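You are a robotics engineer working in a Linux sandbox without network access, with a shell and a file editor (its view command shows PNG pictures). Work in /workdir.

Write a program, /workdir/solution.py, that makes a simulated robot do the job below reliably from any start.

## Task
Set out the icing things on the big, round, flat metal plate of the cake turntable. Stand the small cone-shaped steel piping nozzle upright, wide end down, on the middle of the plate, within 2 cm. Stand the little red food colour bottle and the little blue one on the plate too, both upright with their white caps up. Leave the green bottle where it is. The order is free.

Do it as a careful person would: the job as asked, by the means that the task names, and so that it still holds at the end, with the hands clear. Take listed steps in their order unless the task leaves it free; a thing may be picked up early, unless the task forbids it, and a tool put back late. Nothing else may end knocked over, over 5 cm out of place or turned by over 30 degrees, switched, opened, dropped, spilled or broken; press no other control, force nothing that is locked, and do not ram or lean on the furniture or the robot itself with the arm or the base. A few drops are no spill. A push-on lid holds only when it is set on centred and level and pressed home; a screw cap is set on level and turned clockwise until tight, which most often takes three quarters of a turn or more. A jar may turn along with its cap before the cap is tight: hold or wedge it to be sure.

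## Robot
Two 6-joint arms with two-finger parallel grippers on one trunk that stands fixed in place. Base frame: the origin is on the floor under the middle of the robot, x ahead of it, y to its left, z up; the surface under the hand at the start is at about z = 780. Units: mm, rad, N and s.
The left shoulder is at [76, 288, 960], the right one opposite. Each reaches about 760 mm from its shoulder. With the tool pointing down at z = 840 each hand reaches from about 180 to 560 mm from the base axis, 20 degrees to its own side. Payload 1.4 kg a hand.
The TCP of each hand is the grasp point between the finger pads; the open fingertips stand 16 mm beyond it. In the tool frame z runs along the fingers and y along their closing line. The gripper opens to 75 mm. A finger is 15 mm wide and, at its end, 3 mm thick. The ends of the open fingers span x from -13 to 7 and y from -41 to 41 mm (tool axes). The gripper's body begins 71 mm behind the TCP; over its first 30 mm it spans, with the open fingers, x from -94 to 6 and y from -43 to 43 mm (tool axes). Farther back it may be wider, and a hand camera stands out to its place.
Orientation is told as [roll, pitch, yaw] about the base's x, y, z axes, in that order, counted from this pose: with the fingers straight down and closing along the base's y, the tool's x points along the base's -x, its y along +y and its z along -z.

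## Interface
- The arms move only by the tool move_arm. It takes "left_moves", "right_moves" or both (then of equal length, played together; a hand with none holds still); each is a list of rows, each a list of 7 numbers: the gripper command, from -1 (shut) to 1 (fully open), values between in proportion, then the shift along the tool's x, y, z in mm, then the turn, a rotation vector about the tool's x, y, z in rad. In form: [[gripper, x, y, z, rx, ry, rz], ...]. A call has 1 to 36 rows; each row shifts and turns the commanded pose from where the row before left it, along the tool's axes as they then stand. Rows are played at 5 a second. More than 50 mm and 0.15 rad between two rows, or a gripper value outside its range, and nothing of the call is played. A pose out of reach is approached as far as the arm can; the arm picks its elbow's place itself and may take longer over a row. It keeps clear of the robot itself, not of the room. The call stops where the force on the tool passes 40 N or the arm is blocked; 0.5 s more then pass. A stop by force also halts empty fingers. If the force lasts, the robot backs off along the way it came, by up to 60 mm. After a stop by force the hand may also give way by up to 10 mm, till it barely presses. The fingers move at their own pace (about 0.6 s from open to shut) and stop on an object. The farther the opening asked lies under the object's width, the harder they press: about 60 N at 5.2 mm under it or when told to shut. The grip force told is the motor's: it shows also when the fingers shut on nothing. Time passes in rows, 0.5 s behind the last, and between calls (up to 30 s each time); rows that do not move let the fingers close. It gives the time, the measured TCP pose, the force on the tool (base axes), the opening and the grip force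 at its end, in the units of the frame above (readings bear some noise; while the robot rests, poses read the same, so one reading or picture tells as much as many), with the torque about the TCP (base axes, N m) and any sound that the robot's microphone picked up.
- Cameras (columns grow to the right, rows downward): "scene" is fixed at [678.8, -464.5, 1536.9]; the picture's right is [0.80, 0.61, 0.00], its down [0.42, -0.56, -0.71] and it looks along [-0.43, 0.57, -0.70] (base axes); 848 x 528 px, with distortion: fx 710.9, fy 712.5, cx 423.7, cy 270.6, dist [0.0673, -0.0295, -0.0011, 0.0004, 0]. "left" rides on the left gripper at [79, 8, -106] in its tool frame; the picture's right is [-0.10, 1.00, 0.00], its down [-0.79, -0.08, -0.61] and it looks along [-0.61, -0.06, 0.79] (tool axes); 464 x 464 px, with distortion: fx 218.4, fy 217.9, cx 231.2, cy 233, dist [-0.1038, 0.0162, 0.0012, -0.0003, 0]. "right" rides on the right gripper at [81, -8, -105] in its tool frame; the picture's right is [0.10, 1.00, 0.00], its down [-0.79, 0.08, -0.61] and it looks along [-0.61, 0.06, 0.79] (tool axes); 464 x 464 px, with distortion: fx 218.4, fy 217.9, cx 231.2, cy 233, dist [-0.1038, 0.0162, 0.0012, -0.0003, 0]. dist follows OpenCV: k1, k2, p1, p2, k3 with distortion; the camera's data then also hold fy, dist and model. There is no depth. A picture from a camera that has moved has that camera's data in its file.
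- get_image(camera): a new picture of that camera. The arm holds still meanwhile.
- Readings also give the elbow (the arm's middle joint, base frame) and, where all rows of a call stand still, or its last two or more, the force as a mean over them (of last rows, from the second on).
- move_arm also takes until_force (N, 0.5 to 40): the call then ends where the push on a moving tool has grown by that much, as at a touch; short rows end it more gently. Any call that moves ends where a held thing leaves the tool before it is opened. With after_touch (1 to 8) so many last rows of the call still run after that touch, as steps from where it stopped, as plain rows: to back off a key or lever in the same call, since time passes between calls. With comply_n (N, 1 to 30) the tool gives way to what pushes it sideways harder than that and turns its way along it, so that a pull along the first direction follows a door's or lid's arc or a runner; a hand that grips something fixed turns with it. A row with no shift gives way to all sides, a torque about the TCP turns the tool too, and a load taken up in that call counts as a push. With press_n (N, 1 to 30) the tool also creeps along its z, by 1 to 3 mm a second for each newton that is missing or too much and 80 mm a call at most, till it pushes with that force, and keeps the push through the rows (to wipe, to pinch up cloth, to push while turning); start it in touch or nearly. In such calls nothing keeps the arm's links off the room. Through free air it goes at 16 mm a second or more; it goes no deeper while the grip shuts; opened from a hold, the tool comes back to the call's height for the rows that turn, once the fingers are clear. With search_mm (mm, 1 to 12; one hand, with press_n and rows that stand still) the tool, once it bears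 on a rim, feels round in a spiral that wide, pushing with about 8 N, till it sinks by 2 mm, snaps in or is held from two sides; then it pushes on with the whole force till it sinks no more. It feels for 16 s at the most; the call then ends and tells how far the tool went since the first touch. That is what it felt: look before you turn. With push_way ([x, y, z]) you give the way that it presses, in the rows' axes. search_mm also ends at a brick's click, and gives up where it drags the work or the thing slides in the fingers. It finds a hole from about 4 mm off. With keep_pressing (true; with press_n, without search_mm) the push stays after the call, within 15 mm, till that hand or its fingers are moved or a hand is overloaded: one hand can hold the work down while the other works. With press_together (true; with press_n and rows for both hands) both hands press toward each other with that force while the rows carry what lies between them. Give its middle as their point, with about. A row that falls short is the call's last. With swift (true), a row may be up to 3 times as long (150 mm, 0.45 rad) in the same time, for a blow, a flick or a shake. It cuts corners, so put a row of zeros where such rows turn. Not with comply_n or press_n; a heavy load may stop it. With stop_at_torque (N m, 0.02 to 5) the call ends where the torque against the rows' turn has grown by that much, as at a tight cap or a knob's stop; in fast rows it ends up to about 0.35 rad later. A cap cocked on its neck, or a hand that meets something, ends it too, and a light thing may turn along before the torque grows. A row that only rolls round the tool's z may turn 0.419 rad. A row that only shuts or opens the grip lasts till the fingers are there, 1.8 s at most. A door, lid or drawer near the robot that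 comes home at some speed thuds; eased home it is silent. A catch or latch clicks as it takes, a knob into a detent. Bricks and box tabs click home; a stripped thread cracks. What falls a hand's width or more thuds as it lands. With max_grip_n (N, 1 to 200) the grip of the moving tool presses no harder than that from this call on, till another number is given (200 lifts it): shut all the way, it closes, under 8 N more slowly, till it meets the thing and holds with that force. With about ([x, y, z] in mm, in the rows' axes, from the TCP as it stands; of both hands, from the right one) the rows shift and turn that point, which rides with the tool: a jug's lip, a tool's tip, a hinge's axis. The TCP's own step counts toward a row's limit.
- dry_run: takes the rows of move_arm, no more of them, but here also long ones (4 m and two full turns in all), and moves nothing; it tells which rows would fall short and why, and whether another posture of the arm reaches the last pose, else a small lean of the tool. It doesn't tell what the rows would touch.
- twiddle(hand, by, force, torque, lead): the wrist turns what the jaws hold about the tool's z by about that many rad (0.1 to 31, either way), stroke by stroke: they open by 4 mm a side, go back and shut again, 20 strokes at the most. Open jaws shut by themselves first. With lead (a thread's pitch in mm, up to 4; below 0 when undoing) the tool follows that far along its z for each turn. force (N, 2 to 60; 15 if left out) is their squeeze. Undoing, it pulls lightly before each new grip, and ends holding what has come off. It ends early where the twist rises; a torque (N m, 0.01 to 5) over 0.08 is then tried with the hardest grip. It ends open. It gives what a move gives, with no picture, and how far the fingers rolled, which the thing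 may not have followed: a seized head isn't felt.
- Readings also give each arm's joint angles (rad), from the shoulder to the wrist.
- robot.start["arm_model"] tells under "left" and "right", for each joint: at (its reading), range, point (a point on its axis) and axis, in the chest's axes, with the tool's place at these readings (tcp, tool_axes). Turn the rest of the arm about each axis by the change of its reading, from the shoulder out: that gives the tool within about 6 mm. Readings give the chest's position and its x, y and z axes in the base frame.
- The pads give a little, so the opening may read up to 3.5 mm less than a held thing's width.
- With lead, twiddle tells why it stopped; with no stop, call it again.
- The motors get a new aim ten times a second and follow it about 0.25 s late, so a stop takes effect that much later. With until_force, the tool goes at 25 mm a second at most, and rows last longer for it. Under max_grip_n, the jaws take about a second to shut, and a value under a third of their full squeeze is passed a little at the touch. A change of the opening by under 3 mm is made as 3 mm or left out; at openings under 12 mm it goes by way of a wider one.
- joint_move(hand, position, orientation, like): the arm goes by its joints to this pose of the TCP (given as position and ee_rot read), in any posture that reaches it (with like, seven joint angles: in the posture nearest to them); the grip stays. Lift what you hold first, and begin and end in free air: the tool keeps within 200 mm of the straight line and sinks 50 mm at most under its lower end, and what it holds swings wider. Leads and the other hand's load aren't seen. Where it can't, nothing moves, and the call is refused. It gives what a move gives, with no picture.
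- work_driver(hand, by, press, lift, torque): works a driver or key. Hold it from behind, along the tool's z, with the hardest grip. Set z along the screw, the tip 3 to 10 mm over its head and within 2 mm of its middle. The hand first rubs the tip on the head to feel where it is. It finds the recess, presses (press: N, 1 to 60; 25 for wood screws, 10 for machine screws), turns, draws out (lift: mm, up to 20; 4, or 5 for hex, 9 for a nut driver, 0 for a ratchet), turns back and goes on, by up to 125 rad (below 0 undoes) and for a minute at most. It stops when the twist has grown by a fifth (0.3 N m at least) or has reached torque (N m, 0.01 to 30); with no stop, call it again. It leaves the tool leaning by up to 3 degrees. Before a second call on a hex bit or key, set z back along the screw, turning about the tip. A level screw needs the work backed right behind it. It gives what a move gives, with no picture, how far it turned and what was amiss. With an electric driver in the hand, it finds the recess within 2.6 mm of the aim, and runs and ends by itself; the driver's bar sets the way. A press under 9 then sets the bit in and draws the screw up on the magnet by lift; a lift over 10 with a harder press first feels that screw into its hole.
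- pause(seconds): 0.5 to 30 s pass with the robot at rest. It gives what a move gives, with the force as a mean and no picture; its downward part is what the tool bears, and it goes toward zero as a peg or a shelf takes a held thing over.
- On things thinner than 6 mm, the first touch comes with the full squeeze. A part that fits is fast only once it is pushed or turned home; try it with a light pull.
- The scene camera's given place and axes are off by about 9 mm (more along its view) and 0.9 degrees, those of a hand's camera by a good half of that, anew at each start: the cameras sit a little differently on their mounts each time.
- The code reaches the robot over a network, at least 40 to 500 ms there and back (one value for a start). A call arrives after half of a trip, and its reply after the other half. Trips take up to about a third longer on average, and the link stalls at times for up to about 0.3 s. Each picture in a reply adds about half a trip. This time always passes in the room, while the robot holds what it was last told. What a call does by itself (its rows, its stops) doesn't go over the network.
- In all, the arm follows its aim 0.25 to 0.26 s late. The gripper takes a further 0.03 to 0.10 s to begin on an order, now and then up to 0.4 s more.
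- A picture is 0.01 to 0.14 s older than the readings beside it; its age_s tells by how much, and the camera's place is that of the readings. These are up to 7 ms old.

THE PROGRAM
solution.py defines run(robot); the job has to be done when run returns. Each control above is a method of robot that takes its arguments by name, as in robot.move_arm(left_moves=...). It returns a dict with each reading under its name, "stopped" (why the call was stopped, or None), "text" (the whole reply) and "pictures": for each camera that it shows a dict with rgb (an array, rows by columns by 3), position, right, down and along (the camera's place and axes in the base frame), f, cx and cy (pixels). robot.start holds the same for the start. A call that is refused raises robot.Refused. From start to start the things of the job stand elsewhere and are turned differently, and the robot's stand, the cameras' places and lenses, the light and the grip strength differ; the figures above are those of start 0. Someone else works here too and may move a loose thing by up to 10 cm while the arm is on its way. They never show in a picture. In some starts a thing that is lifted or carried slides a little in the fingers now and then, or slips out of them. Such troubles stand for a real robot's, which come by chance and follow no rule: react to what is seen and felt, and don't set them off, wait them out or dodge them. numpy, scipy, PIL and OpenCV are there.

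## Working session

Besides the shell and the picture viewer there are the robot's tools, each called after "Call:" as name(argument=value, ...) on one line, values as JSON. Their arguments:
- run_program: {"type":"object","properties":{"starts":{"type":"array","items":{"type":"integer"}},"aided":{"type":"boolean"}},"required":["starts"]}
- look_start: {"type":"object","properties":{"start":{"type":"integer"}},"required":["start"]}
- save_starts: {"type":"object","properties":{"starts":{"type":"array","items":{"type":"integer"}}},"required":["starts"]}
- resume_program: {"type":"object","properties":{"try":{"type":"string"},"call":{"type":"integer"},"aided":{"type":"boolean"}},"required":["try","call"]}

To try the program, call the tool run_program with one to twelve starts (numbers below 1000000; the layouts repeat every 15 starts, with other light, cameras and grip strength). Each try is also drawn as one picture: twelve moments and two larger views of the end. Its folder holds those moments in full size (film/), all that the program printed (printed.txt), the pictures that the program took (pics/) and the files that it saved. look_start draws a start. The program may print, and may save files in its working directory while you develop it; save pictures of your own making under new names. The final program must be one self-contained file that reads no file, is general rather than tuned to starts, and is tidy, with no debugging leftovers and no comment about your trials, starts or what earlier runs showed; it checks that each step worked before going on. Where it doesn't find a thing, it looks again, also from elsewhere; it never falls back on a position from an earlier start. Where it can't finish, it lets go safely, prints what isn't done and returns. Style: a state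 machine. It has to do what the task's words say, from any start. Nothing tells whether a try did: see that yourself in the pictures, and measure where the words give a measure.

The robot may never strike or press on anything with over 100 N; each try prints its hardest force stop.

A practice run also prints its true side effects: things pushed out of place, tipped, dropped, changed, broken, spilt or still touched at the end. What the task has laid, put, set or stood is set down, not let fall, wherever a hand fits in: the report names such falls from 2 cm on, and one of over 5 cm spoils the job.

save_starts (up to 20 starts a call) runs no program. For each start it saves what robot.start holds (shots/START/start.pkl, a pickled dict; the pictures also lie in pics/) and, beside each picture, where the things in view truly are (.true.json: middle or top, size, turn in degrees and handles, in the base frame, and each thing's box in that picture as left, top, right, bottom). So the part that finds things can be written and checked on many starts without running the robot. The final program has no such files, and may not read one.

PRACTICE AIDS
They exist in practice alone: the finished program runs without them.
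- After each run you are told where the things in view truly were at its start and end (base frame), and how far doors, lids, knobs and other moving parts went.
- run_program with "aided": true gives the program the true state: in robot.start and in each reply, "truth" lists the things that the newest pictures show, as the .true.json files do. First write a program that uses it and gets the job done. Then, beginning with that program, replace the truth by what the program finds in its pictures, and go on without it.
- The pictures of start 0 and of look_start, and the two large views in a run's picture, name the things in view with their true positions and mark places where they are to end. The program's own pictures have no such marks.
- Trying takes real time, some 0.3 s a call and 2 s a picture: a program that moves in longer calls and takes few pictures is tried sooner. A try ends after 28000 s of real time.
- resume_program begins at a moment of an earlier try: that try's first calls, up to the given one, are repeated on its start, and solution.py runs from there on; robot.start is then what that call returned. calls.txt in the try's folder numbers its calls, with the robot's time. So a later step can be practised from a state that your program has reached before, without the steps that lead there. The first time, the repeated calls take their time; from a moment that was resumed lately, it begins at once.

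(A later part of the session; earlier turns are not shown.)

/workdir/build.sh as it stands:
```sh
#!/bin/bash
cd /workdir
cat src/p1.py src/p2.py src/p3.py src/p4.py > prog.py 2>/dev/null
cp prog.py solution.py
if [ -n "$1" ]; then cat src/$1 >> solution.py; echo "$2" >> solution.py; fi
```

Call:
run_program(starts=[173,174,175,176,177,178,179,180,181,182,183,184])

```text
start 173: the program ran to its end; ended at 122 s after 78 calls; force stops 0; side effects: none; picture: runs/043_start173/film.png
truly, at the start (base frame, mm): piping nozzle middle [499.0, -31.0, 801.0], turned 7.0 degrees; cake turntable plate top top [643.0, 100.0, 874.0], turned 90.0 degrees; food colour bottle middle [439.0, -146.0, 817.0], turned 174.0 degrees; food colour bottle middle [632.0, -161.0, 817.0], turned -107.0 degrees; oil dish middle [470.0, -460.0, 798.0], turned 90.0 degrees; dumpling wrapper press middle [595.0, 500.0, 808.0], turned -90.0 degrees; cake turntable plate middle [643.0, 100.0, 868.0], turned to -0.0 degrees (shut 0.0, open 360.0); cake turntable middle [643.0, 100.0, 820.0], turned -90.0 degrees; small baking tin middle [690.0, -460.0, 787.0], turned 90.0 degrees; dumpling wrapper press lever middle [741.0, 500.0, 948.0], turned to 100.0 degrees (shut 0.0, open 100.0)
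truly, at the end (base frame, mm): piping nozzle middle [650.0, 99.0, 895.0], turned -7.0 degrees; cake turntable plate top top [643.0, 100.0, 874.0], turned 92.0 degrees; food colour bottle middle [581.0, 99.0, 911.0], turned -159.0 degrees; food colour bottle middle [612.0, 44.0, 911.0], turned -77.0 degrees; oil dish middle [470.0, -460.0, 798.0], turned 90.0 degrees; dumpling wrapper press middle [595.0, 500.0, 808.0], turned -90.0 degrees; table drawer nine middle [553.0, 447.0, 671.0], slid to 0.0 (shut 0.0, open 270.0); table drawer seven middle [553.0, -367.0, 671.0], slid to 0.0 (shut 0.0, open 270.0)
truly, parts that move: cake turntable plate turns from 0 (shut) to 360 (open) degrees: -0 at the start, -0.2 to 2.1 on the way, 2.1 at the end; dumpling wrapper press lever turns from 0 (shut) to 100 (open) degrees: 100 at the start, 100 to 100 on the way, 100 at the end; table drawer nine slides from 0 (shut) to 270 (open) mm: 0 at the start, 0 to 0 on the way, 0 at the end; table drawer seven slides from 0 (shut) to 270 (open) mm: 0 at the start, 0 to 0 on the way, 0 at the end

start 174: the program ran to its end; ended at 142 s after 73 calls; force stops 0; side effects: none; picture: runs/043_start174/film.png
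truly, at the start (base frame, mm): piping nozzle middle [367.0, 219.0, 801.0], turned 114.0 degrees; cake turntable plate top top [488.0, 150.0, 874.0], turned 90.0 degrees; food colour bottle middle [357.0, -109.0, 817.0], turned -117.0 degrees; food colour bottle middle [453.0, -46.0, 817.0], turned -151.0 degrees; oil dish middle [420.0, -410.0, 798.0], turned 90.0 degrees; cake turntable plate middle [488.0, 150.0, 868.0], turned to -0.0 degrees (shut 0.0, open 360.0); small baking tin middle [640.0, -410.0, 787.0], turned 90.0 degrees; cake turntable middle [488.0, 150.0, 820.0], turned -90.0 degrees; food colour bottle middle [668.0, -90.0, 817.0], turned 90.0 degrees; pastry brush middle [800.0, -250.0, 785.0], turned 90.0 degrees
truly, at the end (base frame, mm): piping nozzle middle [491.0, 151.0, 895.0], turned -115.0 degrees; cake turntable plate top top [488.0, 150.0, 874.0], turned 95.0 degrees; food colour bottle middle [426.0, 145.0, 911.0], turned -71.0 degrees; food colour bottle middle [491.0, 87.0, 911.0], turned -141.0 degrees; oil dish middle [420.0, -410.0, 798.0], turned 90.0 degrees; cake turntable plate middle [488.0, 150.0, 868.0], turned to 5.4 degrees (shut 0.0, open 360.0); dumpling wrapper press middle [545.0, 550.0, 808.0], turned -90.0 degrees; cake turntable middle [488.0, 150.0, 820.0], turned -90.0 degrees; small baking tin middle [640.0, -410.0, 787.0], turned 90.0 degrees; dumpling wrapper press lever middle [691.0, 550.0, 948.0], turned to 100.0 degrees (shut 0.0, open 100.0)
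truly, parts that move: cake turntable plate turns from 0 (shut) to 360 (open) degrees: -0 at the start, -0.1 to 5.4 on the way, 5.4 at the end; dumpling wrapper press lever turns from 0 (shut) to 100 (open) degrees: 100 at the start, 100 to 100 on the way, 100 at the end

start 175: the program ran to its end; ended at 289 s after 140 calls; force stops 0; side effects: none; picture: runs/043_start175/film.png
truly, at the start (base frame, mm): piping nozzle middle [423.0, 9.0, 801.0], turned -144.0 degrees; cake turntable plate top top [570.0, 25.0, 874.0], turned 90.0 degrees; food colour bottle middle [376.0, -97.0, 817.0], turned -160.0 degrees; food colour bottle middle [594.0, -257.0, 817.0], turned -37.0 degrees; cake turntable plate middle [570.0, 25.0, 868.0], turned to -0.0 degrees (shut 0.0, open 360.0); oil dish middle [470.0, -460.0, 798.0], turned 90.0 degrees; dumpling wrapper press middle [595.0, 500.0, 808.0], turned -90.0 degrees; cake turntable middle [570.0, 25.0, 820.0], turned -90.0 degrees
truly, at the end (base frame, mm): piping nozzle middle [578.0, 19.0, 895.0], turned -71.0 degrees; cake turntable plate top top [570.0, 25.0, 874.0], turned 95.0 degrees; food colour bottle middle [510.0, 15.0, 911.0], turned -126.0 degrees; food colour bottle middle [574.0, -41.0, 911.0], turned 5.0 degrees; oil dish middle [470.0, -460.0, 798.0], turned 90.0 degrees; dumpling wrapper press middle [595.0, 500.0, 808.0], turned -90.0 degrees; table drawer seven middle [553.0, -367.0, 671.0], slid to 0.0 (shut 0.0, open 270.0)
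truly, parts that move: cake turntable plate turns from 0 (shut) to 360 (open) degrees: -0 at the start, -1.3 to 5.3 on the way, 5.3 at the end; table drawer eight slides from 0 (shut) to 270 (open) mm: 0 at the start, 0 to 0 on the way, 0 at the end; table drawer nine slides from 0 (shut) to 270 (open) mm: 0 at the start, 0 to 0 on the way, 0 at the end; table drawer seven slides from 0 (shut) to 270 (open) mm: 0 at the start, 0 to 0 on the way, 0 at the end
CARRY: stopped in row 5 (right hand): the held thing left the tool; the commanded pose is now the measured one
the piping nozzle has slipped out of the fingers

start 176: the program ran to its end; ended at 124 s after 78 calls; force stops 0; side effects: none; picture: runs/043_start176/film.png
truly, at the start (base frame, mm): piping nozzle middle [362.0, 39.0, 801.0], turned 23.0 degrees; cake turntable plate top top [570.0, 90.0, 874.0], turned 90.0 degrees; food colour bottle middle [416.0, -92.0, 817.0], turned -165.0 degrees; food colour bottle middle [757.0, -106.0, 817.0], turned -169.0 degrees; cake turntable plate middle [570.0, 90.0, 868.0], turned to -0.0 degrees (shut 0.0, open 360.0); cake turntable middle [570.0, 90.0, 820.0], turned -90.0 degrees; oil dish middle [470.0, -410.0, 798.0], turned 90.0 degrees
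truly, at the end (base frame, mm): piping nozzle middle [575.0, 90.0, 895.0], turned 44.0 degrees; cake turntable plate top top [570.0, 90.0, 874.0], turned 93.0 degrees; food colour bottle middle [506.0, 86.0, 911.0], turned -137.0 degrees; food colour bottle middle [572.0, 24.0, 911.0], turned -138.0 degrees; oil dish middle [470.0, -410.0, 798.0], turned 90.0 degrees; dumpling wrapper press middle [595.0, 550.0, 808.0], turned -90.0 degrees; cake turntable plate middle [570.0, 90.0, 868.0], turned to 3.3 degrees (shut 0.0, open 360.0); table drawer seven middle [553.0, -317.0, 671.0], slid to 0.0 (shut 0.0, open 270.0); table drawer nine middle [553.0, 497.0, 671.0], slid to 0.0 (shut 0.0, open 270.0)
truly, parts that move: cake turntable plate turns from 0 (shut) to 360 (open) degrees: -0 at the start, -0.6 to 3.3 on the way, 3.3 at the end; table drawer seven slides from 0 (shut) to 270 (open) mm: 0 at the start, 0 to 0 on the way, 0 at the end; table drawer eight slides from 0 (shut) to 270 (open) mm: 0 at the start, 0 to 0 on the way, 0 at the end; table drawer nine slides from 0 (shut) to 270 (open) mm: 0 at the start, 0 to 0 on the way, 0 at the end; butane stove cartridge lever slides from 0 (shut) to 52 (open) mm: 0 at the start, 0 to 0 on the way, 0 at the end

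start 177: the program ran to its end; ended at 129 s after 78 calls; force stops 0; side effects: none; picture: runs/043_start177/film.png
truly, at the start (base frame, mm): piping nozzle middle [333.0, 158.0, 801.0], turned 36.0 degrees; cake turntable plate top top [483.0, 150.0, 874.0], turned 90.0 degrees; food colour bottle middle [387.0, -31.0, 817.0], turned -146.0 degrees; food colour bottle middle [464.0, -58.0, 817.0], turned -63.0 degrees; oil dish middle [420.0, -410.0, 798.0], turned 90.0 degrees; cake turntable plate middle [483.0, 150.0, 868.0], turned to -0.0 degrees (shut 0.0, open 360.0); small baking tin middle [640.0, -410.0, 787.0], turned 90.0 degrees; cake turntable middle [483.0, 150.0, 820.0], turned -90.0 degrees; food colour bottle middle [663.0, -90.0, 817.0], turned 90.0 degrees
truly, at the end (base frame, mm): piping nozzle middle [485.0, 152.0, 895.0], turned 69.0 degrees; cake turntable plate top top [483.0, 150.0, 874.0], turned 93.0 degrees; food colour bottle middle [415.0, 148.0, 911.0], turned -54.0 degrees; food colour bottle middle [488.0, 85.0, 911.0], turned -130.0 degrees; oil dish middle [420.0, -410.0, 798.0], turned 90.0 degrees; cake turntable plate middle [483.0, 150.0, 868.0], turned to 2.6 degrees (shut 0.0, open 360.0); cake turntable middle [483.0, 150.0, 820.0], turned -90.0 degrees; dumpling wrapper press middle [545.0, 550.0, 808.0], turned -90.0 degrees; small baking tin middle [640.0, -410.0, 787.0], turned 90.0 degrees; dumpling wrapper press lever middle [691.0, 550.0, 948.0], turned to 100.0 degrees (shut 0.0, open 100.0)
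truly, parts that move: cake turntable plate turns from 0 (shut) to 360 (open) degrees: -0 at the start, -0.1 to 2.6 on the way, 2.6 at the end; dumpling wrapper press lever turns from 0 (shut) to 100 (open) degrees: 100 at the start, 100 to 100 on the way, 100 at the end

start 178: the program ran to its end; ended at 170 s after 98 calls; force stops 0; side effects: none; picture: runs/043_start178/film.png
truly, at the start (base frame, mm): piping nozzle middle [343.0, 215.0, 801.0], turned 75.0 degrees; cake turntable plate top top [520.0, 189.0, 874.0], turned 90.0 degrees; food colour bottle middle [373.0, 7.0, 817.0], turned -151.0 degrees; food colour bottle middle [676.0, -103.0, 817.0], turned -59.0 degrees; oil dish middle [420.0, -410.0, 798.0], turned 90.0 degrees; small baking tin middle [640.0, -410.0, 787.0], turned 90.0 degrees; cake turntable plate middle [520.0, 189.0, 868.0], turned to -0.0 degrees (shut 0.0, open 360.0); cake turntable middle [520.0, 189.0, 820.0], turned -90.0 degrees; food colour bottle middle [700.0, -51.0, 817.0], turned 90.0 degrees; pastry brush middle [800.0, -250.0, 785.0], turned 90.0 degrees
truly, at the end (base frame, mm): piping nozzle middle [524.0, 189.0, 895.0], turned 125.0 degrees; cake turntable plate top top [520.0, 189.0, 874.0], turned 105.0 degrees; food colour bottle middle [473.0, 146.0, 911.0], turned -99.0 degrees; food colour bottle middle [558.0, 133.0, 911.0], turned -35.0 degrees; oil dish middle [420.0, -410.0, 798.0], turned 90.0 degrees; cake turntable plate middle [520.0, 189.0, 868.0], turned to 14.7 degrees (shut 0.0, open 360.0); cake turntable middle [520.0, 189.0, 820.0], turned -90.0 degrees; dumpling wrapper press middle [545.0, 550.0, 808.0], turned -90.0 degrees; small baking tin middle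 [640.0, -410.0, 787.0], turned 90.0 degrees; dumpling wrapper press lever middle [691.0, 550.0, 948.0], turned to 100.0 degrees (shut 0.0, open 100.0)
truly, parts that move: cake turntable plate turns from 0 (shut) to 360 (open) degrees: -0 at the start, -0 to 14.7 on the way, 14.7 at the end; table drawer eight slides from 0 (shut) to 270 (open) mm: 0 at the start, 0 to 0 on the way, 0 at the end; table drawer seven slides from 0 (shut) to 270 (open) mm: 0 at the start, 0 to 0 on the way, 0 at the end; table drawer nine slides from 0 (shut) to 270 (open) mm: 0 at the start, 0 to 0 on the way, 0 at the end; dumpling wrapper press lever turns from 0 (shut) to 100 (open) degrees: 100 at the start, 100 to 100 on the way, 100 at the end; butane stove cartridge lever slides from 0 (shut) to 52 (open) mm: 0 at the start, 0 to 0 on the way, 0 at the end
GRASP: stopped in row 2 (left hand): the held thing left the tool; the commanded pose is now the measured one
the piping nozzle has slipped out of the fingers

start 179: the program ran to its end; ended at 177 s after 101 calls; force stops 0; side effects: none; picture: runs/043_start179/film.png
truly, at the start (base frame, mm): piping nozzle middle [303.0, 110.0, 801.0], turned 61.0 degrees; cake turntable plate top top [438.0, 100.0, 874.0], turned 90.0 degrees; food colour bottle middle [287.0, 4.0, 817.0], turned 89.0 degrees; food colour bottle middle [537.0, -91.0, 817.0], turned 146.0 degrees; oil dish middle [370.0, -460.0, 798.0], turned 90.0 degrees; table drawer seven middle [453.0, -367.0, 671.0], slid to 0.0 (shut 0.0, open 270.0); cake turntable plate middle [438.0, 100.0, 868.0], turned to -0.0 degrees (shut 0.0, open 360.0); small baking tin middle [590.0, -460.0, 787.0], turned 90.0 degrees; food colour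 bottle middle [618.0, -140.0, 817.0], turned 90.0 degrees; cake turntable middle [438.0, 100.0, 820.0], turned -90.0 degrees; pastry brush middle [750.0, -300.0, 785.0], turned 90.0 degrees; table drawer eight middle [453.0, 40.0, 671.0], slid to 0.0 (shut 0.0, open 270.0); chocolate sauce bottle middle [738.0, -50.0, 859.0], turned 90.0 degrees; lid middle [738.0, -50.0, 950.0], turned 90.0 degrees
truly, at the end (base frame, mm): piping nozzle middle [438.0, 100.0, 895.0], turned -139.0 degrees; cake turntable plate top top [438.0, 100.0, 874.0], turned 93.0 degrees; food colour bottle middle [371.0, 95.0, 911.0], turned -147.0 degrees; food colour bottle middle [444.0, 38.0, 911.0], turned 176.0 degrees; oil dish middle [370.0, -460.0, 798.0], turned 90.0 degrees; dumpling wrapper press middle [495.0, 500.0, 808.0], turned -90.0 degrees; cake turntable plate middle [438.0, 100.0, 868.0], turned to 3.0 degrees (shut 0.0, open 360.0); dumpling wrapper press lever middle [641.0, 500.0, 948.0], turned to 100.0 degrees (shut 0.0, open 100.0); table drawer seven middle [453.0, -367.0, 671.0], slid to 0.0 (shut 0.0, open 270.0); table drawer nine middle [453.0, 447.0, 671.0], slid to 0.0 (shut 0.0, open 270.0); small baking tin middle [590.0, -460.0, 787.0], turned 90.0 degrees; cake turntable middle [438.0, 100.0, 820.0], turned -90.0 degrees
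truly, parts that move: table drawer seven slides from 0 (shut) to 270 (open) mm: 0 at the start, 0 to 0 on the way, 0 at the end; cake turntable plate turns from 0 (shut) to 360 (open) degrees: -0 at the start, -1.4 to 3 on the way, 3 at the end; table drawer eight slides from 0 (shut) to 270 (open) mm: 0 at the start, 0 to 0 on the way, 0 at the end; table drawer nine slides from 0 (shut) to 270 (open) mm: 0 at the start, 0 to 0 on the way, 0 at the end; dumpling wrapper press lever turns from 0 (shut) to 100 (open) degrees: 100 at the start, 100 to 100 on the way, 100 at the end

start 180: the program ran to its end; ended at 138 s after 84 calls; force stops 0; side effects: none; picture: runs/043_start180/film.png
truly, at the start (base frame, mm): piping nozzle middle [332.0, 170.0, 801.0], turned -122.0 degrees; cake turntable plate top top [488.0, 100.0, 874.0], turned 90.0 degrees; food colour bottle middle [334.0, -56.0, 817.0], turned 160.0 degrees; food colour bottle middle [571.0, -23.0, 817.0], turned 172.0 degrees; oil dish middle [420.0, -460.0, 798.0], turned 90.0 degrees; cake turntable plate middle [488.0, 100.0, 868.0], turned to -0.0 degrees (shut 0.0, open 360.0); small baking tin middle [640.0, -460.0, 787.0], turned 90.0 degrees; cake turntable middle [488.0, 100.0, 820.0], turned -90.0 degrees; food colour bottle middle [668.0, -140.0, 817.0], turned 90.0 degrees; pastry brush middle [800.0, -300.0, 785.0], turned 90.0 degrees
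truly, at the end (base frame, mm): piping nozzle middle [491.0, 97.0, 895.0], turned -88.0 degrees; cake turntable plate top top [488.0, 100.0, 874.0], turned 92.0 degrees; food colour bottle middle [423.0, 98.0, 911.0], turned -177.0 degrees; food colour bottle middle [453.0, 46.0, 911.0], turned -170.0 degrees; oil dish middle [420.0, -460.0, 798.0], turned 90.0 degrees; dumpling wrapper press middle [545.0, 500.0, 808.0], turned -90.0 degrees; cake turntable plate middle [488.0, 100.0, 868.0], turned to 2.2 degrees (shut 0.0, open 360.0); cake turntable middle [488.0, 100.0, 820.0], turned -90.0 degrees; dumpling wrapper press lever middle [691.0, 500.0, 948.0], turned to 100.0 degrees (shut 0.0, open 100.0); small baking tin middle [640.0, -460.0, 787.0], turned 90.0 degrees
truly, parts that move: cake turntable plate turns from 0 (shut) to 360 (open) degrees: -0 at the start, -0 to 3.4 on the way, 2.2 at the end; table drawer eight slides from 0 (shut) to 270 (open) mm: 0 at the start, 0 to 0 on the way, 0 at the end; table drawer seven slides from 0 (shut) to 270 (open) mm: 0 at the start, 0 to 0 on the way, 0 at the end; dumpling wrapper press lever turns from 0 (shut) to 100 (open) degrees: 100 at the start, 100 to 100 on the way, 100 at the end

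start 181: the program ran to its end; ended at 186 s after 91 calls; force stops 0; side effects: none; picture: runs/043_start181/film.png
truly, at the start (base frame, mm): piping nozzle middle [410.0, 34.0, 801.0], turned -93.0 degrees; cake turntable plate top top [520.0, -4.0, 874.0], turned 90.0 degrees; food colour bottle middle [428.0, -283.0, 817.0], turned -106.0 degrees; food colour bottle middle [640.0, -187.0, 817.0], turned -83.0 degrees; cake turntable plate middle [520.0, -4.0, 868.0], turned to -0.0 degrees (shut 0.0, open 360.0); dumpling wrapper press middle [545.0, 450.0, 808.0], turned -90.0 degrees; cake turntable middle [520.0, -4.0, 820.0], turned -90.0 degrees; dumpling wrapper press lever middle [691.0, 450.0, 948.0], turned to 100.0 degrees (shut 0.0, open 100.0); oil dish middle [420.0, -510.0, 798.0], turned 90.0 degrees
truly, at the end (base frame, mm): piping nozzle middle [523.0, 1.0, 895.0], turned 40.0 degrees; cake turntable plate top top [520.0, -4.0, 874.0], turned 96.0 degrees; food colour bottle middle [469.0, -41.0, 911.0], turned -64.0 degrees; food colour bottle middle [560.0, -59.0, 911.0], turned -47.0 degrees; oil dish middle [420.0, -510.0, 798.0], turned 90.0 degrees; dumpling wrapper press middle [545.0, 450.0, 808.0], turned -90.0 degrees; dumpling wrapper press lever middle [691.0, 450.0, 948.0], turned to 100.0 degrees (shut 0.0, open 100.0); small baking tin middle [640.0, -510.0, 787.0], turned 90.0 degrees
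truly, parts that move: cake turntable plate turns from 0 (shut) to 360 (open) degrees: -0 at the start, -0.6 to 5.6 on the way, 5.6 at the end; dumpling wrapper press lever turns from 0 (shut) to 100 (open) degrees: 100 at the start, 100 to 100 on the way, 100 at the end

start 182: the program ran to its end; ended at 135 s after 73 calls; force stops 0; side effects: none; picture: runs/043_start182/film.png
truly, at the start (base frame, mm): piping nozzle middle [292.0, 110.0, 801.0], turned -44.0 degrees; cake turntable plate top top [470.0, 53.0, 874.0], turned 90.0 degrees; food colour bottle middle [356.0, -90.0, 817.0], turned 143.0 degrees; food colour bottle middle [420.0, -188.0, 817.0], turned -165.0 degrees; oil dish middle [370.0, -460.0, 798.0], turned 90.0 degrees; small baking tin middle [590.0, -460.0, 787.0], turned 90.0 degrees; cake turntable plate middle [470.0, 53.0, 868.0], turned to -0.0 degrees (shut 0.0, open 360.0); food colour bottle middle [650.0, -187.0, 817.0], turned 90.0 degrees; cake turntable middle [470.0, 53.0, 820.0], turned -90.0 degrees; pastry brush middle [750.0, -300.0, 785.0], turned 90.0 degrees; lid middle [770.0, -97.0, 950.0], turned 90.0 degrees
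truly, at the end (base frame, mm): piping nozzle middle [474.0, 51.0, 895.0], turned -34.0 degrees; cake turntable plate top top [470.0, 53.0, 874.0], turned 88.0 degrees; food colour bottle middle [416.0, 25.0, 911.0], turned 124.0 degrees; food colour bottle middle [533.0, 13.0, 911.0], turned -155.0 degrees; oil dish middle [370.0, -460.0, 798.0], turned 90.0 degrees; dumpling wrapper press middle [495.0, 500.0, 808.0], turned -90.0 degrees; small baking tin middle [590.0, -460.0, 787.0], turned 90.0 degrees; cake turntable plate middle [470.0, 53.0, 868.0], turned to -2.0 degrees (shut 0.0, open 360.0); cake turntable middle [470.0, 53.0, 820.0], turned -90.0 degrees
truly, parts that move: cake turntable plate turns from 0 (shut) to 360 (open) degrees: -0 at the start, -2 to -0 on the way, -2 at the end; dumpling wrapper press lever turns from 0 (shut) to 100 (open) degrees: 100 at the start, 100 to 100 on the way, 100 at the end

start 183: the program ran to its end; ended at 142 s after 79 calls; force stops 0; side effects: none; picture: runs/043_start183/film.png
truly, at the start (base frame, mm): piping nozzle middle [452.0, -61.0, 801.0], turned -49.0 degrees; cake turntable plate top top [597.0, 100.0, 874.0], turned 90.0 degrees; food colour bottle middle [343.0, -1.0, 817.0], turned 108.0 degrees; food colour bottle middle [546.0, -125.0, 817.0], turned -7.0 degrees; oil dish middle [420.0, -460.0, 798.0], turned 90.0 degrees; small baking tin middle [640.0, -460.0, 787.0], turned 90.0 degrees; cake turntable plate middle [597.0, 100.0, 868.0], turned to -0.0 degrees (shut 0.0, open 360.0); cake turntable middle [597.0, 100.0, 820.0], turned -90.0 degrees
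truly, at the end (base frame, mm): piping nozzle middle [600.0, 98.0, 895.0], turned -14.0 degrees; cake turntable plate top top [597.0, 100.0, 874.0], turned 95.0 degrees; food colour bottle middle [534.0, 93.0, 911.0], turned 134.0 degrees; food colour bottle middle [602.0, 37.0, 911.0], turned 11.0 degrees; oil dish middle [420.0, -460.0, 798.0], turned 90.0 degrees; dumpling wrapper press middle [545.0, 500.0, 808.0], turned -90.0 degrees; small baking tin middle [640.0, -460.0, 787.0], turned 90.0 degrees; dumpling wrapper press lever middle [691.0, 500.0, 948.0], turned to 100.0 degrees (shut 0.0, open 100.0)
truly, parts that move: cake turntable plate turns from 0 (shut) to 360 (open) degrees: -0 at the start, -0 to 5.4 on the way, 5.4 at the end; dumpling wrapper press lever turns from 0 (shut) to 100 (open) degrees: 100 at the start, 100 to 100 on the way, 100 at the end

start 184: the program ran to its end; ended at 119 s after 74 calls; force stops 0; side effects: none; picture: runs/043_start184/film.png
truly, at the start (base frame, mm): piping nozzle middle [333.0, 144.0, 801.0], turned -73.0 degrees; cake turntable plate top top [470.0, 232.0, 874.0], turned 90.0 degrees; food colour bottle middle [342.0, 216.0, 817.0], turned 110.0 degrees; food colour bottle middle [554.0, -6.0, 817.0], turned -51.0 degrees; oil dish middle [370.0, -410.0, 798.0], turned 90.0 degrees; table drawer seven middle [453.0, -317.0, 671.0], slid to 0.0 (shut 0.0, open 270.0); small baking tin middle [590.0, -410.0, 787.0], turned 90.0 degrees; cake turntable plate middle [470.0, 232.0, 868.0], turned to -0.0 degrees (shut 0.0, open 360.0); cake turntable middle [470.0, 232.0, 820.0], turned -90.0 degrees; pastry brush middle [750.0, -250.0, 785.0], turned 90.0 degrees;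 food colour bottle middle [650.0, -8.0, 817.0], turned 90.0 degrees; dumpling wrapper press middle [495.0, 550.0, 808.0], turned -90.0 degrees; dumpling wrapper press lever middle [641.0, 550.0, 948.0], turned to 100.0 degrees (shut 0.0, open 100.0)
truly, at the end (base frame, mm): piping nozzle middle [471.0, 232.0, 895.0], turned -38.0 degrees; cake turntable plate top top [470.0, 232.0, 874.0], turned 90.0 degrees; food colour bottle middle [414.0, 200.0, 911.0], turned 124.0 degrees; food colour bottle middle [534.0, 199.0, 911.0], turned -67.0 degrees; oil dish middle [370.0, -410.0, 798.0], turned 90.0 degrees; cake turntable plate middle [470.0, 232.0, 868.0], turned to -0.3 degrees (shut 0.0, open 360.0); cake turntable middle [470.0, 232.0, 820.0], turned -90.0 degrees; dumpling wrapper press middle [495.0, 550.0, 808.0], turned -90.0 degrees; small baking tin middle [590.0, -410.0, 787.0], turned 90.0 degrees; dumpling wrapper press lever middle [641.0, 550.0, 948.0], turned to 100.0 degrees (shut 0.0, open 100.0); table drawer seven middle [453.0, -317.0, 671.0], slid to 0.0 (shut 0.0, open 270.0)
truly, parts that move: table drawer seven slides from 0 (shut) to 270 (open) mm: 0 at the start, 0 to 0 on the way, 0 at the end; cake turntable plate turns from 0 (shut) to 360 (open) degrees: -0 at the start, -2.1 to -0 on the way, -0.3 at the end; dumpling wrapper press lever turns from 0 (shut) to 100 (open) degrees: 100 at the start, 100 to 100 on the way, 100 at the end; table drawer eight slides from 0 (shut) to 270 (open) mm: 0 at the start, 0 to 0 on the way, 0 at the end; table drawer nine slides from 0 (shut) to 270 (open) mm: 0 at the start, 0 to 0 on the way, 0 at the end
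```

```bash
cd /workdir && tail -12 runs/038_start157/calls.txt; grep -v '  miss' runs/038_start157/dev.txt | tail -22 | cut -c1-210; ./build.sh devlog.py "RESUME=1"
```

```text
87 154.9 s move_arm
88 156.7 s move_arm
89 158.1 s move_arm
90 159.0 s move_arm
91 160.3 s move_arm
92 162.3 s move_arm
93 163.4 s move_arm
94 163.6 s get_image
95 170.5 s move_arm
96 175.2 s move_arm
97 175.4 s get_image
98 180.8 s move_arm
  #85 t153 r rows2 g-1.00  pos[613.9  37.1 924.5] F[6.6 4.2 0.4] gap24.9 gf16.3    
  #86 t154 r rows2 g-1.00  pos[614.5  37.3 927. ] F[11.   3.1 -1.3] gap24.9 gf16.6    
  #87 t155 r rows2 g-1.00  pos[616.3  38.  937.4] F[ 2.4 -0.1 -2.6] gap24.9 gf17.0    
  #88 t157 r rows5 g-1.00  pos[619.9  41.3 922.9] F[-4.7 -2.6  2.3] gap24.9 gf17.2    
  #89 t158 r rows3 g-1.00  pos[618.8  41.1 924.2] F[6.6 3.5 1.9] gap24.9 gf16.6    
  #90 t159 r rows1 g-1.00  pos[620.   39.1 923.6] F[-11.5  -6.1  -0.9] gap24.9 gf16.7    
RELEASE blue bottle
  #91 t160 r rows2 g0.49 {'max_grip_n': 20} pos[620.9  39.  923.7] F[-7.2 -3.4 -0.6] gap56.0 gf0.1    
  #92 t162 r rows6 g0.49  pos[599.4   7.9 941.4] F[ 6.5  2.6 -0.4] gap56.0 gf0.1    
  #93 t163 r rows2 g0.49  pos[598.6   8.6 950.7] F[7.7 3.7 0.7] gap56.0 gf0.1    
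  #94 LOOK right 0.1s [0.8, 0.92, 0.73, 0.73] plate[616.9  89.2] | red+6 st [563.4  59.6   0. ] | blu+2 st [620.8  26.8   0. ] | pip+3 st [691.1  38.4   0. ]
SURVEY blue bottle
CHOOSE blue bottle
CHECK blue bottle
  #95 t170 r rows26 g0.49  pos[ 297.5 -403.1 1015.3] F[-0.3  1.7 -1.2] gap56.0 gf0.1    
  #96 t175 l rows19 g0.33  pos[571.8 156.2 963.4] F[-8.7  2.1 -2.1] gap49.8 gf0.0    
  #97 LOOK left 0.1s [0.82, 0.71, 0.86, 0.57, 0.68] plate[616.7  89.1] | red+2 st [563.1  59.2   0. ] | blu+2 st [620.6  26.6   0. ] | gre+11 st [ 793.  -155.7    0. ] | pip+2 st [692.3  39.4   0. ]
SURVEY blue bottle
CHOOSE blue bottle
FINISH blue bottle
  #98 t181 l rows19 g0.33  pos[ 283.1  405.7 1013. ] F[4.1 1.  2.5] gap49.8 gf0.2    
  PRINT not done: the piping nozzle hasn't been stood in its place
```

View /workdir/runs/043_start175/film.png

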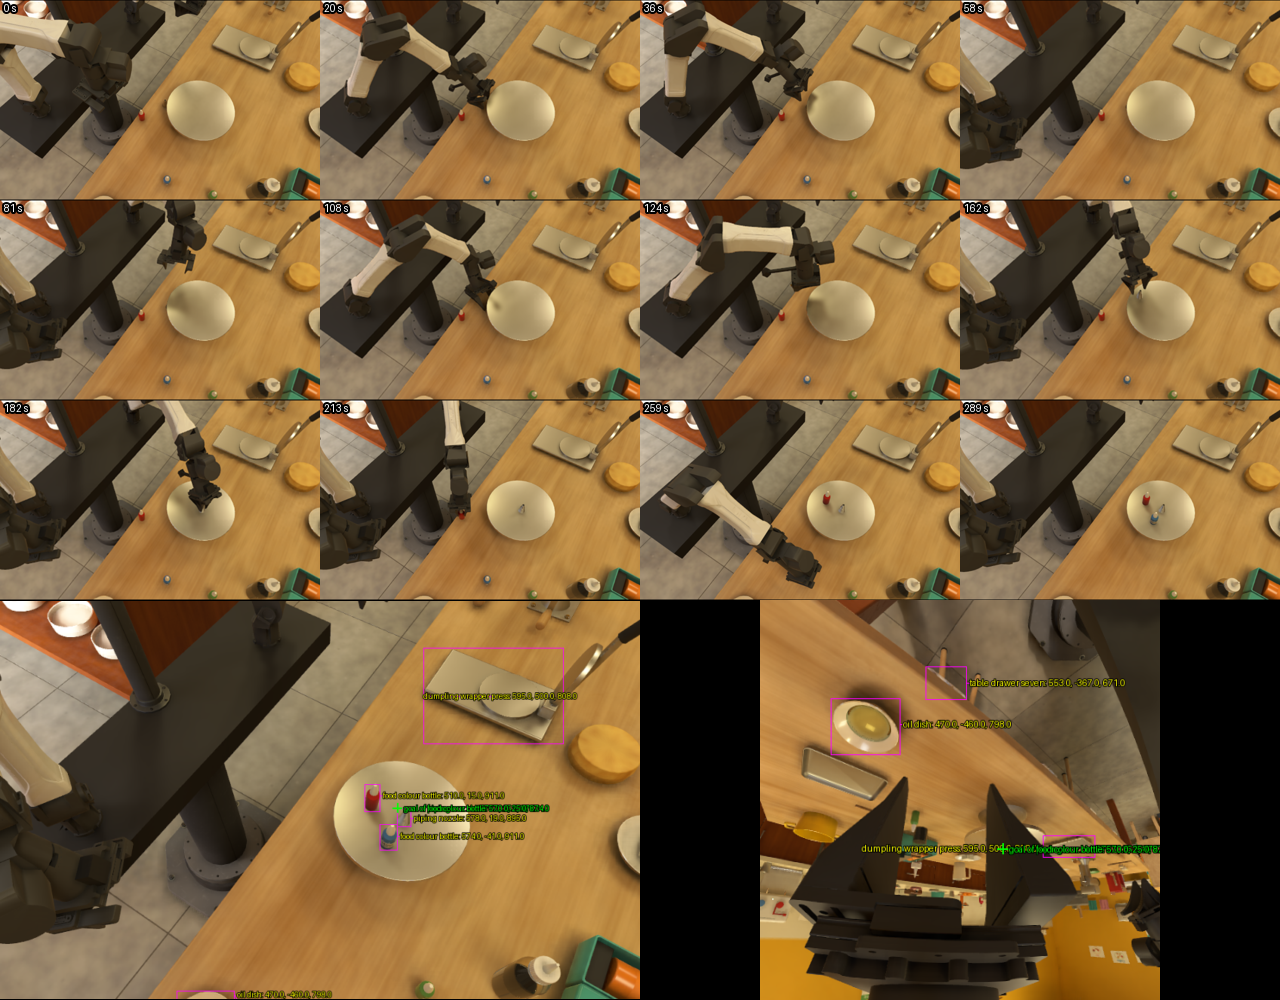

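Call:
resume_program(try="038_start157", call=96)

```text
start 157: the program ran to its end; ended at 420 s after 161 calls; force stops 0; side effects: none; picture: runs/044_start157/film.png
truly, at the start (base frame, mm): piping nozzle middle [375.0, 120.0, 801.0], turned 51.0 degrees; cake turntable plate top top [623.0, 100.0, 874.0], turned 90.0 degrees; food colour bottle middle [553.0, -43.0, 817.0], turned -110.0 degrees; food colour bottle middle [666.0, -76.0, 817.0], turned 76.0 degrees; oil dish middle [470.0, -460.0, 798.0], turned 90.0 degrees; cake turntable plate middle [623.0, 100.0, 868.0], turned to -0.0 degrees (shut 0.0, open 360.0); dumpling wrapper press middle [595.0, 500.0, 808.0], turned -90.0 degrees; cake turntable middle [623.0, 100.0, 820.0], turned -90.0 degrees; small baking tin middle [690.0, -460.0, 787.0], turned 90.0 degrees; dumpling wrapper press lever middle [741.0, 500.0, 948.0], turned to 100.0 degrees (shut 0.0, open 100.0); food colour bottle middle [803.0, -140.0, 817.0], turned 90.0 degrees
truly, at the end (base frame, mm): piping nozzle middle [626.0, 99.0, 895.0], turned 121.0 degrees; cake turntable plate top top [623.0, 100.0, 874.0], turned 95.0 degrees; food colour bottle middle [676.0, 184.0, 911.0], turned -132.0 degrees; food colour bottle middle [569.0, 70.0, 911.0], turned 44.0 degrees; oil dish middle [470.0, -460.0, 798.0], turned 90.0 degrees; dumpling wrapper press middle [595.0, 500.0, 808.0], turned -90.0 degrees; table drawer seven middle [553.0, -367.0, 671.0], slid to 0.0 (shut 0.0, open 270.0)
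truly, parts that move: cake turntable plate turns from 0 (shut) to 360 (open) degrees: -0 at the start, -0 to 6.4 on the way, 4.9 at the end; dumpling wrapper press lever turns from 0 (shut) to 100 (open) degrees: 100 at the start, 100 to 100 on the way, 100 at the end; table drawer seven slides from 0 (shut) to 270 (open) mm: 0 at the start, 0 to 0 on the way, 0 at the end
GRASP: out of reach
CARRY: stopped in row 11 (left hand): the held thing left the tool; the commanded pose is now the measured one
the piping nozzle has slipped out of the fingers
states 51 pics 38 real 370 ['blu standing', 'red standing']
```

```bash
cd /workdir && ./build.sh && md5sum solution.py solution_042.py && grep -n -i -E "trial|debug|todo|earlier run|start [0-9]|open\(|pickle|truth" solution.py
```

```text
ef1f88bf19efdd73c8a1b2f5a5992ce4  solution.py
ef1f88bf19efdd73c8a1b2f5a5992ce4  solution_042.py
1175:    def is_open(self, q, gap, load=None, margin=12):
1256:            return self.is_open(q, gap, load, margin)
1558:                if room.is_open(q, FULL_GAP, margin=30):
1829:            if aside is not None and room.is_open(aside, gap) and room.route(q, aside, gap):
```

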